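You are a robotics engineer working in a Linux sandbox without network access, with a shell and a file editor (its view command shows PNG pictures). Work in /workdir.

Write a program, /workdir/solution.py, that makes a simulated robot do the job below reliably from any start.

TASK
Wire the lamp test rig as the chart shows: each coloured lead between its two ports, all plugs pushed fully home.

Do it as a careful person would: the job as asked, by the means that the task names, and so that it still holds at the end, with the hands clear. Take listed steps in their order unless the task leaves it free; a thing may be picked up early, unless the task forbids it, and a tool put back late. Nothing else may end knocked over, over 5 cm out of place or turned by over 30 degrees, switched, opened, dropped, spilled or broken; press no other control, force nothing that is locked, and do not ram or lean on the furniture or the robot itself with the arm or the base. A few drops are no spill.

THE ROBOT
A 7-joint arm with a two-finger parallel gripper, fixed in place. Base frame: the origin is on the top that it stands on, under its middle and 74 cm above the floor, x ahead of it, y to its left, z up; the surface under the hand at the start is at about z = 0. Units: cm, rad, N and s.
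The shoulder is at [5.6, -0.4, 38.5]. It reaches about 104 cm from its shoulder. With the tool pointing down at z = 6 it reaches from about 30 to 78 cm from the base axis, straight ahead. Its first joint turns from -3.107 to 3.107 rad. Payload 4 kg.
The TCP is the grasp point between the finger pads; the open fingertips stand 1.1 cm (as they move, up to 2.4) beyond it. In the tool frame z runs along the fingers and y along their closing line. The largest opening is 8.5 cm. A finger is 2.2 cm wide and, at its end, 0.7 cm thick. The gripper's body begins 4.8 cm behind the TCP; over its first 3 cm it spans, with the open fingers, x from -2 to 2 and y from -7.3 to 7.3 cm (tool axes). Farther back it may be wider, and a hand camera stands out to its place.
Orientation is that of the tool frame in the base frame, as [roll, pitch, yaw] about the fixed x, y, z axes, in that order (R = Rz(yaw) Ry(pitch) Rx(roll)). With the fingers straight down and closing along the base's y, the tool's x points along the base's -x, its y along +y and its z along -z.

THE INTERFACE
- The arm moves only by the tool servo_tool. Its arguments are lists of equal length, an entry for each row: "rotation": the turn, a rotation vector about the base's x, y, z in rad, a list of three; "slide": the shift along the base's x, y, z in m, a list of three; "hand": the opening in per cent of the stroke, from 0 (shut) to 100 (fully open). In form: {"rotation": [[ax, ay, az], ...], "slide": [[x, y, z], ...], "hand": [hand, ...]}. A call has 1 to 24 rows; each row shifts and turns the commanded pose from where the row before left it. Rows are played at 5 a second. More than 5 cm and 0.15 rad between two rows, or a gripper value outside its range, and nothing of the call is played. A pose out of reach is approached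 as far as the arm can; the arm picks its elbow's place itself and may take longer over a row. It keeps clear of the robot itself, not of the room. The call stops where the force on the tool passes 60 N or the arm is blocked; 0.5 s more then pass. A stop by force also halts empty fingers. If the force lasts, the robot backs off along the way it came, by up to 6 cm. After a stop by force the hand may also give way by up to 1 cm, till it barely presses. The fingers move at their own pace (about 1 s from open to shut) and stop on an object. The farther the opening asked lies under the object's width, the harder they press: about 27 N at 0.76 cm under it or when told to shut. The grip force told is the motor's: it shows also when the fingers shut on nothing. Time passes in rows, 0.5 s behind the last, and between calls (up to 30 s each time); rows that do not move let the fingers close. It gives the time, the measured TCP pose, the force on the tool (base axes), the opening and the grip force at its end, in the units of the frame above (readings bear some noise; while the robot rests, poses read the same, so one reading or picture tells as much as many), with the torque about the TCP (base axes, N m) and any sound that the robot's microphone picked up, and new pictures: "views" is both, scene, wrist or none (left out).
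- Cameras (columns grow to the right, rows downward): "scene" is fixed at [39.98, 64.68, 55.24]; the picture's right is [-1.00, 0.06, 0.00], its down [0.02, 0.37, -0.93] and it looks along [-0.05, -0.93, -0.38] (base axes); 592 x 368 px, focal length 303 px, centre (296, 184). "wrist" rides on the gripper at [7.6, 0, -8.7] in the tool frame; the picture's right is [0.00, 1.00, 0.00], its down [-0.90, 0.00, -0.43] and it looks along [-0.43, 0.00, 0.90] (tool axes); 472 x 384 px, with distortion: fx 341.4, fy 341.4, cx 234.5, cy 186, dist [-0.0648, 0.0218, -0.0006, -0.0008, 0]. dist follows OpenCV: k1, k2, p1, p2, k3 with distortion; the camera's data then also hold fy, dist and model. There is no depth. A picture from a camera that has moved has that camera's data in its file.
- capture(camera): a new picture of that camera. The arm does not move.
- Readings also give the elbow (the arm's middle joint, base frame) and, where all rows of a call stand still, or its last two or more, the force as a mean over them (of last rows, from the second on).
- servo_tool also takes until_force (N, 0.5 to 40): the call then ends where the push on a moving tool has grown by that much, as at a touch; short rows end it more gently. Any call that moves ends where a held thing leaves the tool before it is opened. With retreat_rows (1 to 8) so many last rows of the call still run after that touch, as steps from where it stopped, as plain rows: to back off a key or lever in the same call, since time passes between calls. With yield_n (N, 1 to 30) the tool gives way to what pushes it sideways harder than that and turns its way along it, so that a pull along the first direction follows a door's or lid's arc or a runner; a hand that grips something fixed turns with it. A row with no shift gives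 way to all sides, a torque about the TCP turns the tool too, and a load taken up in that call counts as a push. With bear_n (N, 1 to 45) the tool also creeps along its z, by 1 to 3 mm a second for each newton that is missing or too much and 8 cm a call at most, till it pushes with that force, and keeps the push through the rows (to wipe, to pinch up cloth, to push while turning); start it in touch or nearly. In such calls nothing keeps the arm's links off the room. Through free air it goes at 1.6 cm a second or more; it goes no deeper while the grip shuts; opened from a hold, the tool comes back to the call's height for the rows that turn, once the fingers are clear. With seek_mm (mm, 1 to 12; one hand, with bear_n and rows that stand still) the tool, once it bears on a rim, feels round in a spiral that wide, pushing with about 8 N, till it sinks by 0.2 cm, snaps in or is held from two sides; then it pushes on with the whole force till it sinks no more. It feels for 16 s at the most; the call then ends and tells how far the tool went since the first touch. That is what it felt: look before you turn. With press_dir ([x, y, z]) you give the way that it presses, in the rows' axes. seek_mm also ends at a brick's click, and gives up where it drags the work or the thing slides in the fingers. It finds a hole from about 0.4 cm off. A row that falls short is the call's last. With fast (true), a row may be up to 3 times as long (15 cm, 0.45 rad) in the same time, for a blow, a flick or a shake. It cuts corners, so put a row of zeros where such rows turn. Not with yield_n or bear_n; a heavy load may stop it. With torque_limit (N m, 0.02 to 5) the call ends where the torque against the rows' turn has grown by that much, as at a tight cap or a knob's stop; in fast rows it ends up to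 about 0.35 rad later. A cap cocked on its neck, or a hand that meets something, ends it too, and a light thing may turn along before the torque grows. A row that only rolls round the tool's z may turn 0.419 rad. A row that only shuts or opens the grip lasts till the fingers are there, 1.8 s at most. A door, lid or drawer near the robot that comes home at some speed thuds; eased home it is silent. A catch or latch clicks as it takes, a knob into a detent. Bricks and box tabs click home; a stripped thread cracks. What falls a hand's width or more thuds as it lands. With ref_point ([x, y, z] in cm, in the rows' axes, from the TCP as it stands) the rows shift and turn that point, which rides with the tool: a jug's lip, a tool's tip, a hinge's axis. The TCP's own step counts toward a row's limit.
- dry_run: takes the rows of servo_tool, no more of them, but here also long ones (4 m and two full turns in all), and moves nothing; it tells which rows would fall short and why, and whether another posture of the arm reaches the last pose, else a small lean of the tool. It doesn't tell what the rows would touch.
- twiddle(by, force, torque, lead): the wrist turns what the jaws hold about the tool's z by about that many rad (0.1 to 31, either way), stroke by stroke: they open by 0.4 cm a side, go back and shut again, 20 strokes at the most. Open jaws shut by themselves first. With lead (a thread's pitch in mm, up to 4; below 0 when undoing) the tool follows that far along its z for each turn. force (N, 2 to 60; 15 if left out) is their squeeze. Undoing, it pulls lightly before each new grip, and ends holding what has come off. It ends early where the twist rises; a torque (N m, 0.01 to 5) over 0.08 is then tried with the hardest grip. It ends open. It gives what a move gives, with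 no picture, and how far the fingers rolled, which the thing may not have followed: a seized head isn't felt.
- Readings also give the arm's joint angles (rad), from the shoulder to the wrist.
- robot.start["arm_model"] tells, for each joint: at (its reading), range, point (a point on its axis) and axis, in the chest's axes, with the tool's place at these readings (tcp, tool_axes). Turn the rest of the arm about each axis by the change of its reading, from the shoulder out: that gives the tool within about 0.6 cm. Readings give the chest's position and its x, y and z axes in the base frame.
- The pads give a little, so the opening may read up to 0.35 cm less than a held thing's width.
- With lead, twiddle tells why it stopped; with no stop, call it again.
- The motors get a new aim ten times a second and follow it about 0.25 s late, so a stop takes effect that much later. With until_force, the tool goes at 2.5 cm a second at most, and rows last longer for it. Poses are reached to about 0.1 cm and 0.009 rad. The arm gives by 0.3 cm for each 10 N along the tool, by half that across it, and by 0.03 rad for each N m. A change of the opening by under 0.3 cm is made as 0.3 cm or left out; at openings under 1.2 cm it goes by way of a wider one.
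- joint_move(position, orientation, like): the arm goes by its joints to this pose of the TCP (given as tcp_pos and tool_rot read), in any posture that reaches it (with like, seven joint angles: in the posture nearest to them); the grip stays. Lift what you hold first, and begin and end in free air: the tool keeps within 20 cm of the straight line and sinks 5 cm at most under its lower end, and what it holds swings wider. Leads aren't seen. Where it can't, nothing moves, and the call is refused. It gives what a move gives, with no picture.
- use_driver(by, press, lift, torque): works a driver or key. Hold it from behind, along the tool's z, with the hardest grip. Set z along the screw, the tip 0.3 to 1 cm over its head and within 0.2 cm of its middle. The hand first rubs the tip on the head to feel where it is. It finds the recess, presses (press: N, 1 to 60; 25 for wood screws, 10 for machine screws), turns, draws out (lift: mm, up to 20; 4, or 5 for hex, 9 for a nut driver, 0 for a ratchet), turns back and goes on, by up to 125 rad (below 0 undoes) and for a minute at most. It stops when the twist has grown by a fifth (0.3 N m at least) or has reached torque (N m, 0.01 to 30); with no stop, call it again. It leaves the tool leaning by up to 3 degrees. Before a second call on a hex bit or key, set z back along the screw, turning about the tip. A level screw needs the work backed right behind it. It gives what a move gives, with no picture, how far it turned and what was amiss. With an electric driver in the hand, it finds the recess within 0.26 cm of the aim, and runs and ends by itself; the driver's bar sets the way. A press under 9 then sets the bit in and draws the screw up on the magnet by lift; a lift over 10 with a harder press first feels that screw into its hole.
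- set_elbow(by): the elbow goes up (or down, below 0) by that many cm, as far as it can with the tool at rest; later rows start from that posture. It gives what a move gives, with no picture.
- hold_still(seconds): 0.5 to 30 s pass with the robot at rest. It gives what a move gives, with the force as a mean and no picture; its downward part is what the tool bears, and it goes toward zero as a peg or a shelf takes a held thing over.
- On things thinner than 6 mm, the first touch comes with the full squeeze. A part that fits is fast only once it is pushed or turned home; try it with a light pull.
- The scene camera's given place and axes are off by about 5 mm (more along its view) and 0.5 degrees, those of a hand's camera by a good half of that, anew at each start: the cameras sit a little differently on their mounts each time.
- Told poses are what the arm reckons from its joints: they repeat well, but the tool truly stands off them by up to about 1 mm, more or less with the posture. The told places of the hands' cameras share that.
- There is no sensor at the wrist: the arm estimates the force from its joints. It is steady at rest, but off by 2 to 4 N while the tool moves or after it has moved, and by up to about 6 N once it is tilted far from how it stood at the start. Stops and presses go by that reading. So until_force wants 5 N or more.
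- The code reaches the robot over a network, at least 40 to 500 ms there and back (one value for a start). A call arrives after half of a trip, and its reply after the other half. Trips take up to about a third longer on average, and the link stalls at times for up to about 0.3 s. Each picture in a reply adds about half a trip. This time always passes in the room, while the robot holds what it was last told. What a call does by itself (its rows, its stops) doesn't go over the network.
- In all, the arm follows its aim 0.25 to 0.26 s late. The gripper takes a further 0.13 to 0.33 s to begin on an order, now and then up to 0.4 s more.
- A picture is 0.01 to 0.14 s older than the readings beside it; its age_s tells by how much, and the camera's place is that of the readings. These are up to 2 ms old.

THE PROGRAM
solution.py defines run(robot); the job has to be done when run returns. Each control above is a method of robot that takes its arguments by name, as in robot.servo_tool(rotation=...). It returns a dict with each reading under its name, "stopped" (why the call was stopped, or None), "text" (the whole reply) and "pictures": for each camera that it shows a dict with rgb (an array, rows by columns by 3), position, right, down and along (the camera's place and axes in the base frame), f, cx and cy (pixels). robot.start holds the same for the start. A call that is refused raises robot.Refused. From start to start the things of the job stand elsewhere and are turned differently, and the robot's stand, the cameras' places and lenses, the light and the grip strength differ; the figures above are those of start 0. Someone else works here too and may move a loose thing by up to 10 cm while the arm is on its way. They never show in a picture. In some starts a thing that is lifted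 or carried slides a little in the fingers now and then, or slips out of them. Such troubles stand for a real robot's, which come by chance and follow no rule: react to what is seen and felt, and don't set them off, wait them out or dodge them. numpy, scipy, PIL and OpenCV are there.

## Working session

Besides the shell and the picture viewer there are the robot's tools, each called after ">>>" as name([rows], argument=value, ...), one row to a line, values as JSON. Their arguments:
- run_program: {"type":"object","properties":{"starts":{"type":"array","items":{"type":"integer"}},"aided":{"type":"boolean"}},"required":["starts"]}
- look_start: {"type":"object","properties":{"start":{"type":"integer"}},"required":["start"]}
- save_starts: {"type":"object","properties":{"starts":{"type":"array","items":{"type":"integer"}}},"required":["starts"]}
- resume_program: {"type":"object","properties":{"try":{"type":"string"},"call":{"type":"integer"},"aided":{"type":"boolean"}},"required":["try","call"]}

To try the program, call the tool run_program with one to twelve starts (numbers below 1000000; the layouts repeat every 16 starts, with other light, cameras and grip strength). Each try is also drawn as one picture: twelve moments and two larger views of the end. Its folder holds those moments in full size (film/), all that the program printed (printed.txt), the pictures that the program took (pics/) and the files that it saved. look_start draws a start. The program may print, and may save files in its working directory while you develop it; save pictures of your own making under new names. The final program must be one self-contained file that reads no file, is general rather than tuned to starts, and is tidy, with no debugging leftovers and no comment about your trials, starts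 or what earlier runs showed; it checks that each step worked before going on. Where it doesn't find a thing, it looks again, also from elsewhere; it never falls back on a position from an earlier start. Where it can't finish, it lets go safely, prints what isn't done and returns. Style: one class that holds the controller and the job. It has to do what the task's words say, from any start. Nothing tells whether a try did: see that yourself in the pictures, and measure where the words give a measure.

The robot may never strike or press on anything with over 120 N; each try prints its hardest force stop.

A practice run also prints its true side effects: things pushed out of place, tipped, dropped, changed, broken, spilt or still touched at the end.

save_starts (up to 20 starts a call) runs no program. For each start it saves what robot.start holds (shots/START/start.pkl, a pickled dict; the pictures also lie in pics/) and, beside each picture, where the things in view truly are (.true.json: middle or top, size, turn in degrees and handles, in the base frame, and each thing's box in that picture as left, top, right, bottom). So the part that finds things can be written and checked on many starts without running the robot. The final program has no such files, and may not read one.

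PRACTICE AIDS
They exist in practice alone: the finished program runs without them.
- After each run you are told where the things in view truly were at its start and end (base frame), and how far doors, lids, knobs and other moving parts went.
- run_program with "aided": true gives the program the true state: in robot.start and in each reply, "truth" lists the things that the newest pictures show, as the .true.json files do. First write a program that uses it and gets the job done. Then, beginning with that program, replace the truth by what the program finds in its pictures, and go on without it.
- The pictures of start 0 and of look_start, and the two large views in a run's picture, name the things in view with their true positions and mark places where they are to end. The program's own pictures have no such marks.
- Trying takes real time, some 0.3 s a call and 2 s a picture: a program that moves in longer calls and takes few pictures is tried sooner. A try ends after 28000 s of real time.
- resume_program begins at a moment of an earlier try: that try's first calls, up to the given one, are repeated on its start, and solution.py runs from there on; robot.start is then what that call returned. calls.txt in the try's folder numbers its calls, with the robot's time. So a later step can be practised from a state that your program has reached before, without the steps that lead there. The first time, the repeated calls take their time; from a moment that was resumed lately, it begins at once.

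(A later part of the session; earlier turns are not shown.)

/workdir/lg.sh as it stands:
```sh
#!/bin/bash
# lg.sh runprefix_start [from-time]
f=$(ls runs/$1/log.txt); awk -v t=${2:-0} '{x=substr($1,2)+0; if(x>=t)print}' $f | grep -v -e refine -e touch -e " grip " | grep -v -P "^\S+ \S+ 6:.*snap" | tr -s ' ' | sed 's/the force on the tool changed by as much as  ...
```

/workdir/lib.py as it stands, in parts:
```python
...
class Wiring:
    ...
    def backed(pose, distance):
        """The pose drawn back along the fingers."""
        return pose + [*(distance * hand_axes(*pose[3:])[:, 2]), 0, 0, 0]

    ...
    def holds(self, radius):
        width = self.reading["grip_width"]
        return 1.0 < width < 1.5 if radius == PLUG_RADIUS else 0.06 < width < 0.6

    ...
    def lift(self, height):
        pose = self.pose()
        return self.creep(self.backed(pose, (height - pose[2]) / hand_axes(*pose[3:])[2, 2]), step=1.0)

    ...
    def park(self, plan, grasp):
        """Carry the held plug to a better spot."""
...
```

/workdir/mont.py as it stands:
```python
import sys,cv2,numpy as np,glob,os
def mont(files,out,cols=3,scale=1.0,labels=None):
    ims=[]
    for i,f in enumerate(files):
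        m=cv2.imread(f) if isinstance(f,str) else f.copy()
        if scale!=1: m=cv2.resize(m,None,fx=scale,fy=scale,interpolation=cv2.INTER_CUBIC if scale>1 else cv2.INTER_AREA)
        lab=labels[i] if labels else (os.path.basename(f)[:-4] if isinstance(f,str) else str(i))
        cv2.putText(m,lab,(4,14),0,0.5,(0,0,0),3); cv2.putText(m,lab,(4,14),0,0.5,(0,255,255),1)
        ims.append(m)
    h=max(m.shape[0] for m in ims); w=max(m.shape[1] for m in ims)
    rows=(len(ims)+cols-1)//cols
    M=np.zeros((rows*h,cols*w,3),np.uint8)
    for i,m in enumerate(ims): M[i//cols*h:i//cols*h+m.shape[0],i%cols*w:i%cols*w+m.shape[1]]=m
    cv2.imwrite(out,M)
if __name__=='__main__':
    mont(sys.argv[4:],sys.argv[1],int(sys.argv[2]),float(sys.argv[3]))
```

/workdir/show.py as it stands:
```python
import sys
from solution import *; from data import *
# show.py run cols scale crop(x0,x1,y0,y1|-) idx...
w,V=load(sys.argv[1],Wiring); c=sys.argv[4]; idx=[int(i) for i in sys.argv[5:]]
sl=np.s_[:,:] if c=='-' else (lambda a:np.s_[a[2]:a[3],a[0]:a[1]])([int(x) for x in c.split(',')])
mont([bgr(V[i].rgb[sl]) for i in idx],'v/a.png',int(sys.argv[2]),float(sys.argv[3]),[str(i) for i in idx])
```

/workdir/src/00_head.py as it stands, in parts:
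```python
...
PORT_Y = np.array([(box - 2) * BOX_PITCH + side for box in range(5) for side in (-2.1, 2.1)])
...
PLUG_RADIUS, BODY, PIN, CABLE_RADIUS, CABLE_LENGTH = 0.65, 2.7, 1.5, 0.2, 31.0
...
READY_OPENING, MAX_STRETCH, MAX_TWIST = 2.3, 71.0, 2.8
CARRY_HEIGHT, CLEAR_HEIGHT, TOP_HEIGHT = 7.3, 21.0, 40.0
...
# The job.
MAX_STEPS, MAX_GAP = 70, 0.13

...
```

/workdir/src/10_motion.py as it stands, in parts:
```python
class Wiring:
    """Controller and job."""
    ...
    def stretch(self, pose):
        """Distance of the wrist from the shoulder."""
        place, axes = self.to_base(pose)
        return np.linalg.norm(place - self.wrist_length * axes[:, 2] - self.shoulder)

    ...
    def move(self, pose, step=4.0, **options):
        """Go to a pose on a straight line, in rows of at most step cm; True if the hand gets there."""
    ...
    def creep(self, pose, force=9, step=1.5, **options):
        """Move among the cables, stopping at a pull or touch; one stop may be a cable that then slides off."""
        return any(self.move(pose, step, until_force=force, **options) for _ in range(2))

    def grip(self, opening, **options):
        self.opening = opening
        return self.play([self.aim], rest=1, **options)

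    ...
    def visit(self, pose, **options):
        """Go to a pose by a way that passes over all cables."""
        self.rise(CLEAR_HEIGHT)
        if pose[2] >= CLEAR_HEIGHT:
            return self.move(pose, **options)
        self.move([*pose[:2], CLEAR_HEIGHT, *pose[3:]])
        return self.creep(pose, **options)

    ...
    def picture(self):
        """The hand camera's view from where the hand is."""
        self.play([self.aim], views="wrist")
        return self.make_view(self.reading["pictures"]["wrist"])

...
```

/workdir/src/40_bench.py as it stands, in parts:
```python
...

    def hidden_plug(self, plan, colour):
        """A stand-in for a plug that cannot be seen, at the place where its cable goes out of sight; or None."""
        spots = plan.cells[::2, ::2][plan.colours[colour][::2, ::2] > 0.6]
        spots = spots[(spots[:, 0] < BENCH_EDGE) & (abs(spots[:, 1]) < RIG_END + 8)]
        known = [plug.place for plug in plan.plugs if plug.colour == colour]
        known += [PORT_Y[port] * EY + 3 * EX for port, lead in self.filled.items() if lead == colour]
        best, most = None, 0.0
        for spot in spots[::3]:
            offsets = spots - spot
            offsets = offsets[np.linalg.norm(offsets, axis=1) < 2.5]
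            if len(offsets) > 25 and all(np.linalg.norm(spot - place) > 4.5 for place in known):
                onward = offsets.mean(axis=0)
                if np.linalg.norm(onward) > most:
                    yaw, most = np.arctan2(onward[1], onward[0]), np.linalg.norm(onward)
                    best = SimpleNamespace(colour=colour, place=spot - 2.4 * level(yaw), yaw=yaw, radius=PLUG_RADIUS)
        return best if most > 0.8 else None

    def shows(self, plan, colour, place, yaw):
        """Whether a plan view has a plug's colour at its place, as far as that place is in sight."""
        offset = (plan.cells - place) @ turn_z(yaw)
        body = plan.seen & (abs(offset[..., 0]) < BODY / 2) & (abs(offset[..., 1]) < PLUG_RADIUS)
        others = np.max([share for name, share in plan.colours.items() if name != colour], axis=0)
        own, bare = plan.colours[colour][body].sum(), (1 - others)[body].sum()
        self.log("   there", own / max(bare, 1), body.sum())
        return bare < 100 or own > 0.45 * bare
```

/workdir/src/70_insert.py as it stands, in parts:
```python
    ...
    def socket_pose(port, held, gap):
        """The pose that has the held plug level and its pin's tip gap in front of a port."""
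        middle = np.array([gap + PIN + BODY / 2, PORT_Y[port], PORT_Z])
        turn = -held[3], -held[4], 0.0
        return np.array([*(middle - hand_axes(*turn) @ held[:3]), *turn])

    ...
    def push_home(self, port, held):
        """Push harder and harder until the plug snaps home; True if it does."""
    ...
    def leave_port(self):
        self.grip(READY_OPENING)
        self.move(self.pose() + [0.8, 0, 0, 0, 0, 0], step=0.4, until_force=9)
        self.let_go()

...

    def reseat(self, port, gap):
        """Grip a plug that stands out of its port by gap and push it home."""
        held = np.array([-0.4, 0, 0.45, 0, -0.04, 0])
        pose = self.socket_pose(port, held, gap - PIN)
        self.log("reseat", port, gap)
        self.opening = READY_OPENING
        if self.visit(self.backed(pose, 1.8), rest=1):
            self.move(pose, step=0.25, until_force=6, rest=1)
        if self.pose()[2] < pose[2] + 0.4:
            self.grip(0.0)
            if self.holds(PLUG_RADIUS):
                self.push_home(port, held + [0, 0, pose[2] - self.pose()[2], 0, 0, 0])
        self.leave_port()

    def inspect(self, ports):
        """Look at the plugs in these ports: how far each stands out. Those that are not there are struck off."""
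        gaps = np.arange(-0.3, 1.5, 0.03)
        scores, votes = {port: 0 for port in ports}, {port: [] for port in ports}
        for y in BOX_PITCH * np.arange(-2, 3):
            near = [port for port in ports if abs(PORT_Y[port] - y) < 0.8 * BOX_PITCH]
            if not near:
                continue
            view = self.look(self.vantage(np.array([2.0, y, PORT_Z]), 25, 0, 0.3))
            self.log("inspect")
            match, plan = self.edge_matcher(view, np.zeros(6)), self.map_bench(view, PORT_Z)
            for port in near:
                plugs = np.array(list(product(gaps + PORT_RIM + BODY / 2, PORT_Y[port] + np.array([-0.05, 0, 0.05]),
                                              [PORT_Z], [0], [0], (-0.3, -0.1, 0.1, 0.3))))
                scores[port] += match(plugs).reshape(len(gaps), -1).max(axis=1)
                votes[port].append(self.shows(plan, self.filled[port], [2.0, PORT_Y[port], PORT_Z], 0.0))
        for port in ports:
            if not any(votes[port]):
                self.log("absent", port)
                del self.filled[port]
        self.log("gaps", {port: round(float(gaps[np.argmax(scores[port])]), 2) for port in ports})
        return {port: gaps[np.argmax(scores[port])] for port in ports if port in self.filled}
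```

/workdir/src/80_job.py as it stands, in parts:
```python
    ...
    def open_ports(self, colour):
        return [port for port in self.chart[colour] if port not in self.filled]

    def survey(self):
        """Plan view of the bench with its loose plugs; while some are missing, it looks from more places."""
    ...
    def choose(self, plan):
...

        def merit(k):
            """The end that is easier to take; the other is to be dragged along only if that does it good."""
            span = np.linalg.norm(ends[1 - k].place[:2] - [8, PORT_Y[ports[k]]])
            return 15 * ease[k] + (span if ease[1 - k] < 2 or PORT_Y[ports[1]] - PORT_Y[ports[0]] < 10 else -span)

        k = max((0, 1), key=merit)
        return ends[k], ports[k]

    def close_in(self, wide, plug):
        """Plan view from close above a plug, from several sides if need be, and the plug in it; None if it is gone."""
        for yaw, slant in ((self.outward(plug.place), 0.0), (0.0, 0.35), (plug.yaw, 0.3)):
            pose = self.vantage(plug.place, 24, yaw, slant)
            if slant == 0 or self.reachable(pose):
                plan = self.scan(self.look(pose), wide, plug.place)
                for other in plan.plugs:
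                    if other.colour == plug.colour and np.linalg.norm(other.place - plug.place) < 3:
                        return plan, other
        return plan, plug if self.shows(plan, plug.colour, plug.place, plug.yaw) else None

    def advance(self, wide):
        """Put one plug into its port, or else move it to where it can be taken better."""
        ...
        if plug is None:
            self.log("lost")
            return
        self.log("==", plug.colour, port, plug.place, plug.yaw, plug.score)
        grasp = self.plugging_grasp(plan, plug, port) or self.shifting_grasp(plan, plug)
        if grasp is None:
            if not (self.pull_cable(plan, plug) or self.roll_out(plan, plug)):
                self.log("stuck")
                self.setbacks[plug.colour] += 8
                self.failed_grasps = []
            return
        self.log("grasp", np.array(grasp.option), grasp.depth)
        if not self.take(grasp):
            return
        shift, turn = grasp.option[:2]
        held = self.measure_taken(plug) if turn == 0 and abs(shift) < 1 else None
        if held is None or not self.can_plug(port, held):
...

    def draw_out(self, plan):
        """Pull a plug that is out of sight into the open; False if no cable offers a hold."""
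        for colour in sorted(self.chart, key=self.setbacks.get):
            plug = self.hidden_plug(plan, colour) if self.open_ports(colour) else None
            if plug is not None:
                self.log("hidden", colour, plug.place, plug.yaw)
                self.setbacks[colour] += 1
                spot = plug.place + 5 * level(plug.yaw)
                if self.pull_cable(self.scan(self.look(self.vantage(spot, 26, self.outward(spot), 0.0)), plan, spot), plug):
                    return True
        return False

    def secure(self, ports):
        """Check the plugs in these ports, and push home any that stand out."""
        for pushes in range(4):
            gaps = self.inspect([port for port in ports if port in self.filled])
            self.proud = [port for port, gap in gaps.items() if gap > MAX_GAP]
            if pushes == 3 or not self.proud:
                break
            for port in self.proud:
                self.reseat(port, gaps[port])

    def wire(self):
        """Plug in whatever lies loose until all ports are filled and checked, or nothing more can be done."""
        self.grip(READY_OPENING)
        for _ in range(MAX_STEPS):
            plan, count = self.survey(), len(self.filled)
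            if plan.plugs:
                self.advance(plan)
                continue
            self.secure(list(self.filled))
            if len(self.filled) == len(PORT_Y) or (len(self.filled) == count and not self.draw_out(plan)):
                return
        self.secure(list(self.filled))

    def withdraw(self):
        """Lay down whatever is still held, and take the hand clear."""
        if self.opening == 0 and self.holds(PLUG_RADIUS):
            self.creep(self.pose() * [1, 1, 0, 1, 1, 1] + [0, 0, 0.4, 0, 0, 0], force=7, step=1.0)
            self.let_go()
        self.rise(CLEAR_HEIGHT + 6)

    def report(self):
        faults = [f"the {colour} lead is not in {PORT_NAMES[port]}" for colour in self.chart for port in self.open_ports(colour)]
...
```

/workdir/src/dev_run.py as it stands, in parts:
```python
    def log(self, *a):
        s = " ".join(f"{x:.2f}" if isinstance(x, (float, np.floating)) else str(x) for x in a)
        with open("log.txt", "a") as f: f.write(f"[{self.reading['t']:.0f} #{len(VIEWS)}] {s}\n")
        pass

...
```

View /workdir/v/a.png

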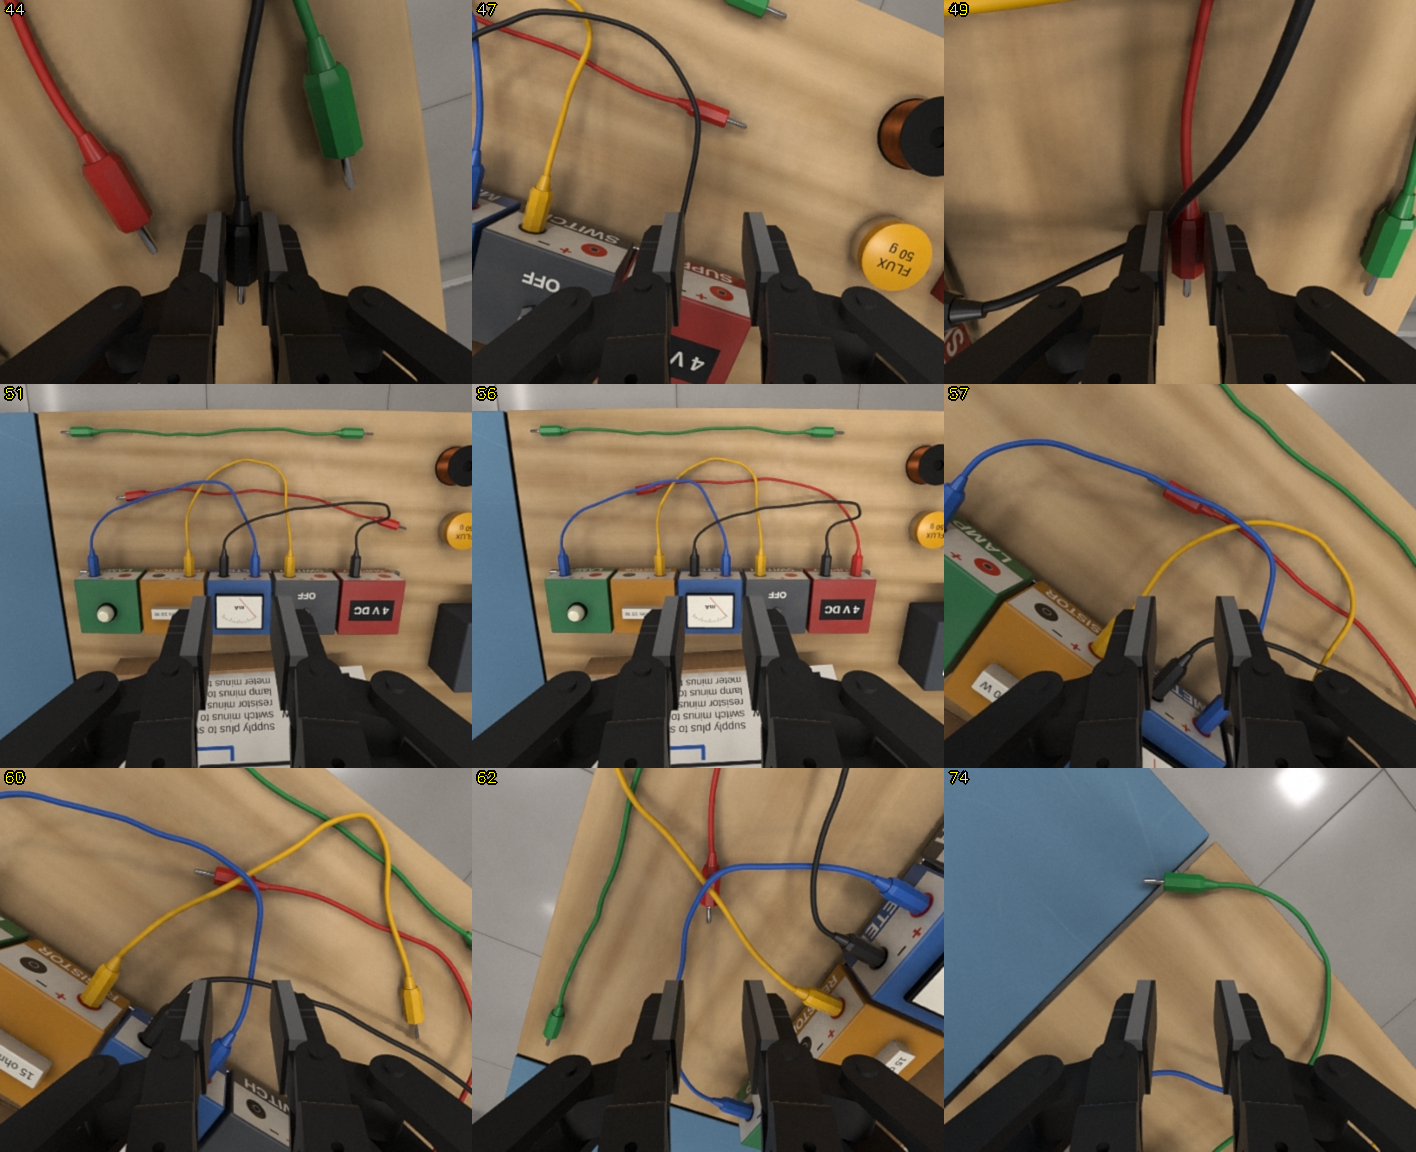

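```bash
cd /workdir && for f in runs/02[0-9]_*/log.txt runs/01[5-9]_*/log.txt; do echo -n "$(echo $f | cut -d/ -f2) grip:"; grep " grip " $f | awk '{printf "%s ", $NF}' | cut -c1-24 | tr -d '\n'; echo -n " | "; grep -P "^\S+ \S+ 6:" $f | sed 's/ \[.*//' | awk '{split($(NF-1),a,"[:/]"); printf "%s ", a[2]}'; echo; done; cat data.py; ./lg.sh 029_start14 60 | head -50
```

```text
021_start12 grip:23.60 23.70 23.60 23.30  | 17 16 15 16 17 16 16 16 14 16 
021_start13 grip:35.30 36.30 35.30 35.90  | 16 15 13 16 16 16 15 15 16 18 
021_start15 grip:37.20 37.30 37.00 37.10  | 19 14 14 15 15 17 15 23 14 17 
021_start2 grip:21.90 22.20 22.20 21.70  | 15 22 14 21 15 16 13 14 15 14 14 
021_start3 grip: | 
021_start9 grip:27.60 27.30 27.60 27.90  | 12 13 20 15 11 12 12 12 15 14 
022_start10 grip:34.40 33.80 33.80 33.70  | 14 13 16 15 16 14 13 14 13 
022_start11 grip:43.50 43.90 43.70 43.20  | 14 14 13 13 13 14 14 13 
022_start14 grip:25.10 25.60 25.70 26.10  | 18 15 15 16 14 15 
022_start3 grip:26.10 26.80 27.30 26.90  | 15 14 17 14 16 17 15 17 
022_start5 grip:40.20 39.90 40.40 39.80  | 14 15 15 15 5 13 12 
023_start6 grip: | 
029_start14 grip:25.50 25.80 25.70 26.20  | 20 17 15 19 14 18 14 17 14 18 24 
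029_start5 grip:39.70 40.20 39.70 39.60  | 13 13 14 14 14 15 16 16 13 15 
029_start6 grip:27.60 27.80 28.40 28.30  | 17 16 17 15 17 16 17 15 17 17 
029_start8 grip:27.00 26.80 26.50 27.00  | 14 23 14 17 19 14 15 14 15 
016_start0 grip:26.90 20.70 26.90 26.50  | 11 12 10 8 10 4 4 6 18 17 20 10 
017_start0 grip:26.80 26.50 26.40 26.60  | 10 11 11 13 12 11 10 12 12 12 
018_start1 grip:28.30 29.00 29.20 28.70  | 14 12 14 13 12 13 12 13 15 14 
018_start15 grip:37.20 36.90 36.80 36.80  | 13 14 16 15 16 13 15 13 4 4 14 12 
018_start4 grip:27.50 27.70 28.00 28.10  | 14 14 13 14 13 13 13 14 13 13 
018_start7 grip:42.80 42.50 42.80 43.20  | 13 13 11 11 12 12 10 12 11 10 
019_start0 grip: | 
import pickle,glob,numpy as np,cv2
from types import SimpleNamespace
from mont import mont
np.set_printoptions(precision=2,suppress=True,linewidth=180)
def sets(W):
    for f in sorted(glob.glob('runs/01[45]_*/data.pkl')):
        d=pickle.load(open(f,'rb')); w=W(SimpleNamespace(start=d['start'])); w.origin,w.heading=d['origin'],d['heading']
        yield f.split('/')[1],w,{v.tag:w.place_view(v) for v in d['V']}
def bgr(x): return np.ascontiguousarray(x[...,::-1])
def cal(w,V):
    S=[]
    for tag in ['c0','c3','c2','c4','c1','c5']:
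        v=w.place_view(V[tag]); f=w.find_ports(v,2.0 if len(S)<12 else 1.0); S+=[(v,p,x) for p,x in f.items()]; w.fit_rig(S)
    for v in V.values(): w.place_view(v)
def true_plugs(w,V):
    out={}
    for v in V.values():
        T=v.truth['things'] if isinstance(v.truth,dict) else v.truth
        for t in T:
            if 'banana' in t['name']:
                p=turn_z(-w.heading)@(np.array(t['centre'])-w.origin); out[(t['name'].split()[0],p[1]>0)]=p
    return out
from lib import turn_z
from lib import CELL,MAP_CORNER,sample
COL=dict(red=(0,0,255),yellow=(0,220,255),green=(0,200,0),blue=(255,80,0),black=(40,40,40))
def draw(plan,plugs=(),both=True):
    im=np.full(plan.seen.shape+(3,),235.); im[~plan.seen]=170; im[plan.bulky]=(200,160,200)
    for c,m in plan.colours.items(): im=im*(1-m[...,None])+m[...,None]*np.array(COL[c])
    im=im.astype(np.uint8); raw=bgr(sample(plan.view,plan.view.rgb,plan.cells))
    for p in plugs:
        d=np.array([np.cos(p.yaw),np.sin(p.yaw)]); n=np.array([-d[1],d[0]])
        pts=np.array([p.place[:2]+a*d+b*n for a,b in [(1.4,.65),(-1.4,.65),(-2.8,0),(-1.4,-.65),(1.4,-.65)]])
        q=np.int32(((pts-MAP_CORNER)/CELL)[:,::-1]*16)
        for x in (im,raw): cv2.polylines(x,[q],True,(255,0,255),1,cv2.LINE_AA,4)
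        cv2.putText(im,f'{p.score:.2f}',tuple(int(k) for k in q[0]//16+[0,-12]),0,0.45,(120,0,120),1)
    return (raw,im)
def load(run,W):
    f=glob.glob(f'runs/{run}/data.pkl')[0]
    d=pickle.load(open(f,'rb')); w=W(SimpleNamespace(start=d['start'])); w.origin,w.heading,w.mount,w.chart=d['origin'],d['heading'],d['mount'],d['chart']
    return w,[None]+[w.place_view(v) for v in d['V']]
[74 #11] rolled [5.01 -15.53 1.14 -0.01 0.2 -0.01] [0.0, -1.4, 7.4]
[97 #13] == blue 4 [6.65 -18.72 0.65] 1.56 0.89
[97 #13] grasp [0.45 0. 0.04 0. 2.3 0.1] 0.51
[102 #14] there 1.00 548
[108 #14] short 0.07
[111 #15] held [-0.35 0.1 0.52 -0.01 -0.04 -0.01] margin 0.84 
[126 #16] held [-0.38 -0.14 0.55 0.03 -0.03 -0.05] margin 1.08 
[143 #16] 6:6/0.20 8:8/0.36 11:4/0.76 14:12/0.87 17:16/0.95 20:19/0.99 22:20/0.99 24:16/1.45 [-1.44 -0.11 0.03 -0. -0. -0.] [11.6,
[145 #16] HOME [-1.44 -0.1 0.02 0. 0. -0.01] [3.8, -0.5, -0.2]
[171 #18] == blue 9 [6.51 20.38 0.65] -1.13 0.88
[171 #18] grasp [0.45 0. 0.04 0.04 1.9 0.1] 0.44
[178 #19] there 1.00 547
[184 #19] short 0.21
[187 #20] held [-0.22 -0.13 0.41 0.01 -0.04 0.] margin 0.95 
[197 #21] held [-0.33 -0.11 0.48 -0.01 -0.03 0.] margin 0.99 
[212 #21] 6:6/0.34 8:6/0.69 11:12/0.77 14:13/0.91 17:17/0.97 20:15/1.39 [-1.37 0. 0.01 -0. 0. -0.] [10.0, 14.6, -0.5]
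[213 #21] HOME [-1.37 0.03 0.02 0. -0. -0.] [0.4, 3.3, -0.1]
[239 #23] == yellow 3 [3.84 -15.52 0.65] 1.56 0.85
[239 #23] grasp [0.45 0. 0.04 0.16 1.9 0.1] 0.24
[245 #24] there 1.00 549
[251 #24] short 0.02
[254 #25] held [-0.33 0.09 0.2 0. -0.03 -0.12] margin 0.87 
[256 #25] STOP stopped in row 3: the held thing left the tool; the commanded pose is now the measured one [4.22 -14.99 3.09 1.56 0
[265 #25] dropped [5.19 -6.85 4.02 -0. 0.04 -0.] 0.00
[280 #26] inspect
[280 #26] there 0.00 336
[288 #27] inspect
[288 #27] there 0.00 352
[288 #27] absent 3
[288 #27] gaps {3: 0.69}
[303 #29] == yellow 3 [3.99 -15.68 0.65] 1.56 0.86
[303 #29] grasp [0.45 0. 0.04 0.16 2.3 0.1] 0.21
[309 #30] there 0.99 543
[315 #30] short 0.00
[317 #31] held [-0.4 0.11 0.2 0.01 -0.02 -0.1] margin 0.92 
[329 #32] held [-0.39 -0.12 0.2 0.01 -0.01 -0.14] margin 1.03 
[343 #32] 6:4/0.41 8:4/0.75 11:9/0.91 14:13/0.98 17:15/1.02 20:14/1.46 [-1.46 -0.04 0.05 -0. 0. -0.01] [11.9, 13.9, -2.2]
[345 #32] HOME [-1.46 -0.03 0.06 0. 0. -0.] [3.7, 2.2, -1.8]
[370 #34] == yellow 6 [3.9 20.01 0.65] -1.06 0.74
[370 #34] pull [5.53 17.03 0.2] 1 [0. 0. 0. 0. 1.5 0.02] [13.31 11.71 0.]
[382 #34] short 0.02
[393 #34] STOP stopped in row 5: force [12.95 11.92 0.52 -0.72 0.01 -0.] [-0.7, -2.2, 0.0]
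[402 #34] STOP stopped in row 5: force [11.53 11.11 10.26 -0.71 0.03 -0.06] [-0.1, -1.9, -3.9]
[404 #34] STOP stopped in row 2: force [10.91 11.04 10.91 -0.71 0.04 -0.08] [-0.8, -2.7, -3.5]
[404 #34] snagged
[425 #36] == yellow 6 [10.16 13.95 0.65] -0.71 0.78
[425 #36] grasp [0.45 0. 0.04 0. 2.3 0.43] 0.18
[431 #37] there 1.00 548
[437 #37] short 0.04
[440 #38] held [-0.56 -0.17 0.28 0. 0.09 0.07] margin 1.02 
```

```bash
cd /workdir && mkdir -p old/src_v3 && cp src/*.py old/src_v3/ && python - <<'EOF'
def sub(p, a, b):
    s=open(p).read(); assert s.count(a)==1, (p, a, s.count(a)); open(p,'w').write(s.replace(a,b))
def cut(p, a, b, new):
    s=open(p).read(); i=s.index(a); j=s.index(b, i) if b else len(s); open(p,'w').write(s[:i]+new+s[j:])

sub('src/10_motion.py','''        return any(self.move(pose, step, until_force=force, **options) for _ in range(2))
''','''        if self.move(pose, step, until_force=force, **options):
            return True
        return "left the tool" not in str(self.reading["stopped"]) and self.move(pose, step, until_force=force, **options)
''')
cut('src/70_insert.py','    def reseat(self','    def inspect(self','''    def seize(self, port, gap):
        """Grip a plug that stands out of its port by gap; gives its place in the hand, or None."""
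        held = np.array([-0.4, 0, 0.45, 0, -0.04, 0])
        pose = self.socket_pose(port, held, gap - PIN)
        self.opening = READY_OPENING
        if self.visit(self.backed(pose, 1.8), rest=1):
            self.move(pose, step=0.25, until_force=6, rest=1)
        short = self.pose()[2] - pose[2]
        if short < 0.4:
            self.grip(0.0)
        return held - [0, 0, short, 0, 0, 0] if short < 0.4 and self.holds(PLUG_RADIUS) else None

    def reseat(self, port, gap):
        self.log("reseat", port, gap)
        held = self.seize(port, gap)
        if held is not None:
            self.push_home(port, held)
        self.leave_port()

    def lay_anew(self, plan, colour):
        """Draw a half-wired lead from its port, lift it free of the others and lay it along the front of the bench."""
        port = next(port for port in self.chart[colour] if port in self.filled)
        self.log("anew", colour, port)
        held = self.seize(port, 0.0)
        if held is None or not self.move(self.socket_pose(port, held, 1.5), step=0.3, until_force=30):
            self.leave_port()
            return
        del self.filled[port]
        side = 1 if port == self.chart[colour][0] else -1
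        plug = SimpleNamespace(colour=colour, place=np.array([17, -5 - 16 * side, PLUG_RADIUS]), yaw=side * np.pi / 2,
                               radius=PLUG_RADIUS)
        if self.lift(CARRY_HEIGHT) and self.creep([17, -5 + 6 * side, 33, plug.yaw, 0, 0]):
            self.log("hung", self.pose(), self.picture() and "")
            self.creep([*plug.place[:2], CARRY_HEIGHT, plug.yaw, 0, 0])
        self.park(plan, SimpleNamespace(target=plug, option=(-held[0], 0, 0), pose=self.pose(), depth=held[2]))

''')
cut('src/40_bench.py','    def hidden_plug','    def shows','')
cut('src/80_job.py','    def draw_out','    def secure','')
cut('src/80_job.py','''        def merit(k):''','''    def close_in''','''        def merit(k):
            """The easier end, or one out of reach that would stay there; drag the other along only if that does it good."""
            spans = [np.linalg.norm(end.place[:2] - [8, PORT_Y[port]]) for end, port in zip(ends, ports[::-1])]
            if ease[k] < 1 and self.stretch(np.array([*ends[k].place, 0, 0, 0])) > MAX_STRETCH and spans[k] < CABLE_LENGTH:
                return np.inf
            narrow = PORT_Y[ports[1]] - PORT_Y[ports[0]] < 10
            return 15 * ease[k] + (spans[1 - k] if ease[1 - k] < 2 or narrow else -spans[1 - k])

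        k = (max((0, 1), key=merit) + self.setbacks[colour] // PATIENCE) % 2
        return ends[k], ports[k]

''')
sub('src/80_job.py','self.setbacks[plug.colour] += 8','self.setbacks[plug.colour] += PATIENCE - 1')
cut('src/80_job.py','''        for _ in range(MAX_STEPS):''','''    def withdraw''','''        for _ in range(MAX_STEPS):
            plan, count = self.survey(), len(self.filled)
            begun = [colour for colour in self.chart if len(self.open_ports(colour)) == 1]
            stuck = [colour for colour in begun if self.setbacks[colour] >= PATIENCE]
            if stuck:
                self.lay_anew(plan, stuck[0])
                self.setbacks[stuck[0]], self.failed_grasps = 0, []
            elif plan.plugs:
                self.advance(plan)
            else:
                self.secure(list(self.filled))
                if len(self.filled) == len(PORT_Y) or (len(self.filled) == count and not begun):
                    return
                if len(self.filled) == count:
                    self.setbacks[begun[0]] = PATIENCE
        self.secure(list(self.filled))

''')
sub('src/00_head.py','MAX_STEPS, MAX_GAP = 70, 0.13','MAX_STEPS, PATIENCE, MAX_GAP = 80, 6, 0.13')
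EOF
cat > src/dev_anew.py <<'EOF'

_done = set()
_adv = Wiring.advance
def _adv2(self, wide):
    _adv(self, wide)
    for c in ("red", "green", "black"):
        if len(self.open_ports(c)) == 1 and c not in _done:
            _done.add(c); self.setbacks[c] = 99
Wiring.advance = _adv2
EOF
./build.sh src/dev_run.py src/dev_anew.py; python -c "import solution"
```

```text
(no output)
```

>>> run_program(starts=[8,2])

```text
start 8: the program ran to its end; ended at 2673 s after 1126 calls; force stops 0; side effects: none; picture: runs/030_start8/film.png
truly, at the start (base frame, cm): red test lead middle [15.7, 60.9, 0.3]; red banana plug middle [28.6, 48.1, 0.7], turned 45.0 degrees; red banana plug middle [2.8, 73.6, 0.7], turned 44.0 degrees; yellow test lead middle [14.1, 52.3, 0.3]; yellow banana plug middle [27.0, 39.5, 0.7], turned -126.0 degrees; yellow banana plug middle [1.2, 65.1, 0.7], turned 12.0 degrees; green test lead middle [21.2, 66.6, 0.3]; green banana plug middle [33.9, 53.7, 0.7], turned 22.0 degrees; green banana plug middle [8.5, 79.6, 0.7], turned -7.0 degrees; blue test lead middle [19.5, 55.2, 0.3]; blue banana plug middle [32.4, 42.4, 0.7], turned -115.0 degrees; blue banana plug middle [6.6, 68.0, 0.7], turned -124.0 degrees; black test lead middle [19.6, 62.2, 0.3]; black banana plug middle [32.6, 49.6, 0.7], turned 23.0 degrees; black banana plug middle [6.6, 74.9, 0.7], turned -6.0 degrees; address label middle [30.4, 19.8, 7.5], turned 135.0 degrees
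truly, at the end (base frame, cm): red test lead middle [28.9, 47.7, 2.2]; red banana plug middle [24.9, 38.1, 4.2], turned -57.0 degrees; red banana plug middle [18.7, 44.3, 4.2], turned 134.0 degrees; yellow test lead middle [15.1, 59.8, 2.4]; yellow banana plug middle [15.7, 47.3, 4.2], turned -47.0 degrees; yellow banana plug middle [6.2, 56.8, 4.2], turned 94.0 degrees; green test lead middle [2.2, 66.8, 7.1]; green banana plug middle [3.3, 59.7, 4.2], turned 135.0 degrees; green banana plug middle [0.0, 63.0, 4.2], turned -45.0 degrees; blue test lead middle [10.7, 62.5, 2.3]; blue banana plug middle [12.5, 50.5, 4.2], turned -173.0 degrees; blue banana plug middle [-2.9, 65.9, 4.2], turned 134.0 degrees; black test lead middle [22.3, 52.6, 2.6]; black banana plug middle [22.0, 41.1, 4.2], turned -63.0 degrees; black banana plug middle [9.5, 53.5, 4.2], turned 135.0 degrees; wiring chart middle [-8.4, 36.2, 15.4], turned 139.0 degrees
Done: all leads are wired as the chart shows, and all plugs are home.

start 2: the program ran to its end; ended at 1290 s after 526 calls; force stops 0; side effects: none; picture: runs/030_start2/film.png
truly, at the start (base frame, cm): red test lead middle [59.0, -14.2, 0.3]; red banana plug middle [59.0, -32.4, 0.7], turned 12.0 degrees; red banana plug middle [59.0, 3.9, 0.7], turned 6.0 degrees; yellow test lead middle [51.5, -13.6, 0.3]; yellow banana plug middle [52.5, 4.5, 0.7], turned -36.0 degrees; green test lead middle [66.2, -15.4, 0.3]; green banana plug middle [66.0, -33.6, 0.7], turned -23.0 degrees; green banana plug middle [66.3, 2.7, 0.7], turned -52.0 degrees; blue test lead middle [55.5, -19.0, 0.3]; blue banana plug middle [55.4, -37.2, 0.7], turned -169.0 degrees; blue banana plug middle [55.7, -0.9,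 0.7], turned -171.0 degrees; black test lead middle [62.2, -19.2, 0.3]; black banana plug middle [62.0, -37.3, 0.7], turned -23.0 degrees; black banana plug middle [62.4, -1.0, 0.7], turned -53.0 degrees; wiring chart middle [25.7, -18.1, 15.4], turned 84.0 degrees; address label middle [40.5, -52.5, 7.5], turned 90.0 degrees
truly, at the end (base frame, cm): red test lead middle [59.1, -31.5, 2.2]; yellow test lead middle [58.6, -16.8, 2.1]; yellow banana plug middle [49.5, -22.7, 4.2], turned 90.0 degrees; yellow banana plug middle [49.6, -9.3, 4.2], turned -87.0 degrees; green test lead middle [59.2, -3.1, 2.3]; green banana plug middle [49.6, -5.1, 4.2], turned -149.0 degrees; green banana plug middle [49.6, -0.5, 4.2], turned 101.0 degrees; blue test lead middle [57.5, -7.2, 2.6]; blue banana plug middle [49.5, -18.1, 4.2], turned -119.0 degrees; blue banana plug middle [49.6, 3.7, 4.2], turned 89.0 degrees; black test lead middle [58.3, -22.8, 2.5]; black banana plug middle [49.6, -13.9, 4.2], turned 91.0 degrees; wiring chart middle [25.7, -18.1, 15.4], turned 84.0 degrees
Done: all leads are wired as the chart shows, and all plugs are home.
```

```bash
cd /workdir && python sm.py '030_*' | cut -c1-300
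```

```text
030_start2 home [-1.44 -0.   -0.  ] [0.06 0.03 0.04] margin 0.95 spot 0.83 settle 0.84 yel6 
  #16 yel3(2,-17,1.0;0.76) pull yel3 blu4 blu9 
  #33 bla5(14,15,-1.2;0.82) OK anew black 5 hung [ 16.88 -11.09  32.98  -1.57  -0.   park bla5 bla1 
  #50 red0(14,-14,1.1;0.88) OK anew red 0 hung [17.    1.05 32.97  1.57  0.    0.0 park red0 
  #62 red2(16,8,-1.5;0.89) park red2 
  #72 gre8(18,18,-1.5;0.87) OK anew green 8 hung [ 16.95 -11.07  33.08  -1.58   0.   park gre8 
  #84 gre7(19,-11,1.7;0.86) OK gaps {6: -0.03, 3: -0.03, 4: -0.09, 9: - 
  filled 10 t=1290
030_start8 home [-1.38 -0.    0.02] [0.08 0.03 0.05] margin 0.88 spot 0.64 settle 0.84 yel3 
  #17 yel6(3,18,-1.0;0.88) park yel6 blu4 blu9 
  #35 bla5(14,19,-1.5;0.87) OK anew black 5 hung [ 17.08 -11.09  32.94  -1.57  -0.   park bla1 bla5 
  #52 red0(11,-15,1.6;0.85) stop(F 11,-14,0.8) take failed 0.86 0.30 
  #55 red0(11,-15,1.8;0.85) park 
  #59 gre8(19,21,-1.6;0.88) pull 
  #61 gre8(15,15,-1.8;0.88) OK anew green 8 hung [ 17.07 -11.08  33.15  -1.57   0.   park 
  #68 red0(13,-17,1.7;0.86) <20:17/1.10 22:20/1.15 24:21/1.30> OK anew red 0 hung [16.96  1.14 32.88  1.57 -0.    0.  park red0 
  #83 red2(7,-38,-3.1;0.74) roll [  6.02 -37.52   1.3    0.     0.   stop(F 6,-38,2.8) stop(F 6,-38,2.8) 
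  #88 red2(7,-38,-3.1;0.74) roll [  6.02 -37.52   1.3    0.     0.   stop(F 6,-38,2.8) stop(F 6,-38,2.8) 
  #93 red2(7,-38,-3.1;0.74) roll [  6.02 -37.52   1.3    0.     0.   stop(F 6,-38,2.8) stop(F 6,-38,2.8) 
  #98 red2(7,-38,-3.1;0.74) roll [  6.02 -37.52   1.3    0.     0.   stop(F 6,-38,2.8) stop(F 6,-38,2.8) 
  #103 red2(7,-38,-3.1;0.74) roll [  6.02 -37.52   1.3    0.     0.   stop(F 6,-37,2.8) stop(F 6,-37,2.8) 
  #108 red2(7,-38,-3.1;0.75) roll [  6.02 -37.52   1.3    0.     0.   stop(F 6,-37,2.8) stop(F 6,-37,2.8) anew red 0 hung [16.87  1.12 33.02  1.56 -0.    0.  park gre8 red0 
  #130 red2(15,8,-1.5;0.86) OK gaps {3: -0.03, 6: -0.0, 4: -0.03, 9: -0 anew green 8 hung [ 17.13 -11.02  32.84  -1.57   0.01 park 
  #149 gre8(17,8,-1.7;0.87) OK gaps {3: -0.03, 6: -0.0, 4: -0.03, 9: -0 anew green 8 hung [ 17.07 -11.    33.15  -1.56  -0.   park 
  #168 gre8(17,8,-1.8;0.87) park 
  #172 gre8(13,12,-1.6;0.88) park 
  #176 gre8(12,14,-1.6;0.88) park 
  #180 gre8(14,13,-1.5;0.88) park 
  #184 gre8(11,14,-1.5;0.88) park 
  #188 gre8(14,13,-1.5;0.88) park gre7 
  #197 gre8(20,28,2.2;0.78) pull stop(F 8,18,1.6) stop(F 8,18,1.5) stop(F 7,17,4.6) stop(F 6,16,5.7) stop(F 5,16,6.2) stop(F 5,15,6.5) snagged 
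  #199 gre8(14,24,-2.5;0.88) park 
  #202 gre8(12,14,-3.1;0.90) OK gaps {3: -0.03, 6: -0.06, 4: -0.06, 9: - reseat 7 0.15 <24:20/1.49 26:22/1.49 28:25/1.49> MISS gaps {3: -0.03, 6: -0.0, 4: -0.06, 9: -0 
  filled 10 t=2673
```

```bash
cd /workdir && python show.py 030_start8 4 0.8 - 50 52 58 66 67 79 80 83 133 134 135 136 147 148 168 170 172 184 196 197; ./lg.sh 030_start8 2050 | head -24
```

```text
[2062 #172] == green 8 [13.48 12.31 0.65] -1.62 0.88
[2062 #172] grasp [0.45 0. 0.04 0. 2.3 0.1] 0.51
[2070 #173] there 0.92 549
[2075 #173] short -0.06
[2078 #174] held [-0.2 -0.14 0.86 -0. -0.36 -0.03] margin 0.95 
[2078 #174] park [11.5 14.25 0. -1.49 0. 0.]
[2112 #176] == green 8 [11.52 14.24 0.65] -1.56 0.88
[2112 #176] grasp [0.45 0. 0.04 0. 2.3 0.1] 0.51
[2120 #177] there 0.93 553
[2126 #177] short 0.07
[2128 #178] held [-0.37 -0.11 0.83 0. -0.39 -0.49] margin 0.95 
[2128 #178] park [13.5 12.25 0. -1.45 0. 0.]
[2163 #180] == green 8 [13.61 12.56 0.65] -1.54 0.88
[2163 #180] grasp [0.45 0. 0.04 0. 2.3 0.1] 0.51
[2170 #181] there 0.95 544
[2176 #181] short -0.05
[2178 #182] held [-0.29 -0.15 0.92 0. -0.36 0.01] margin 0.99 
[2178 #182] park [11.5 14.25 0. -1.49 0. 0.]
[2212 #184] == green 8 [11.36 14.32 0.65] -1.54 0.88
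[2212 #184] grasp [0.45 0. 0.04 0. 2.3 0.1] 0.51
[2220 #185] there 0.93 543
[2225 #185] short -0.02
[2227 #186] held [-0.31 -0.12 0.93 0. -0.38 0.21] margin 0.88 
[2227 #186] park [13.5 12.25 0. -1.45 0. 0.]
```

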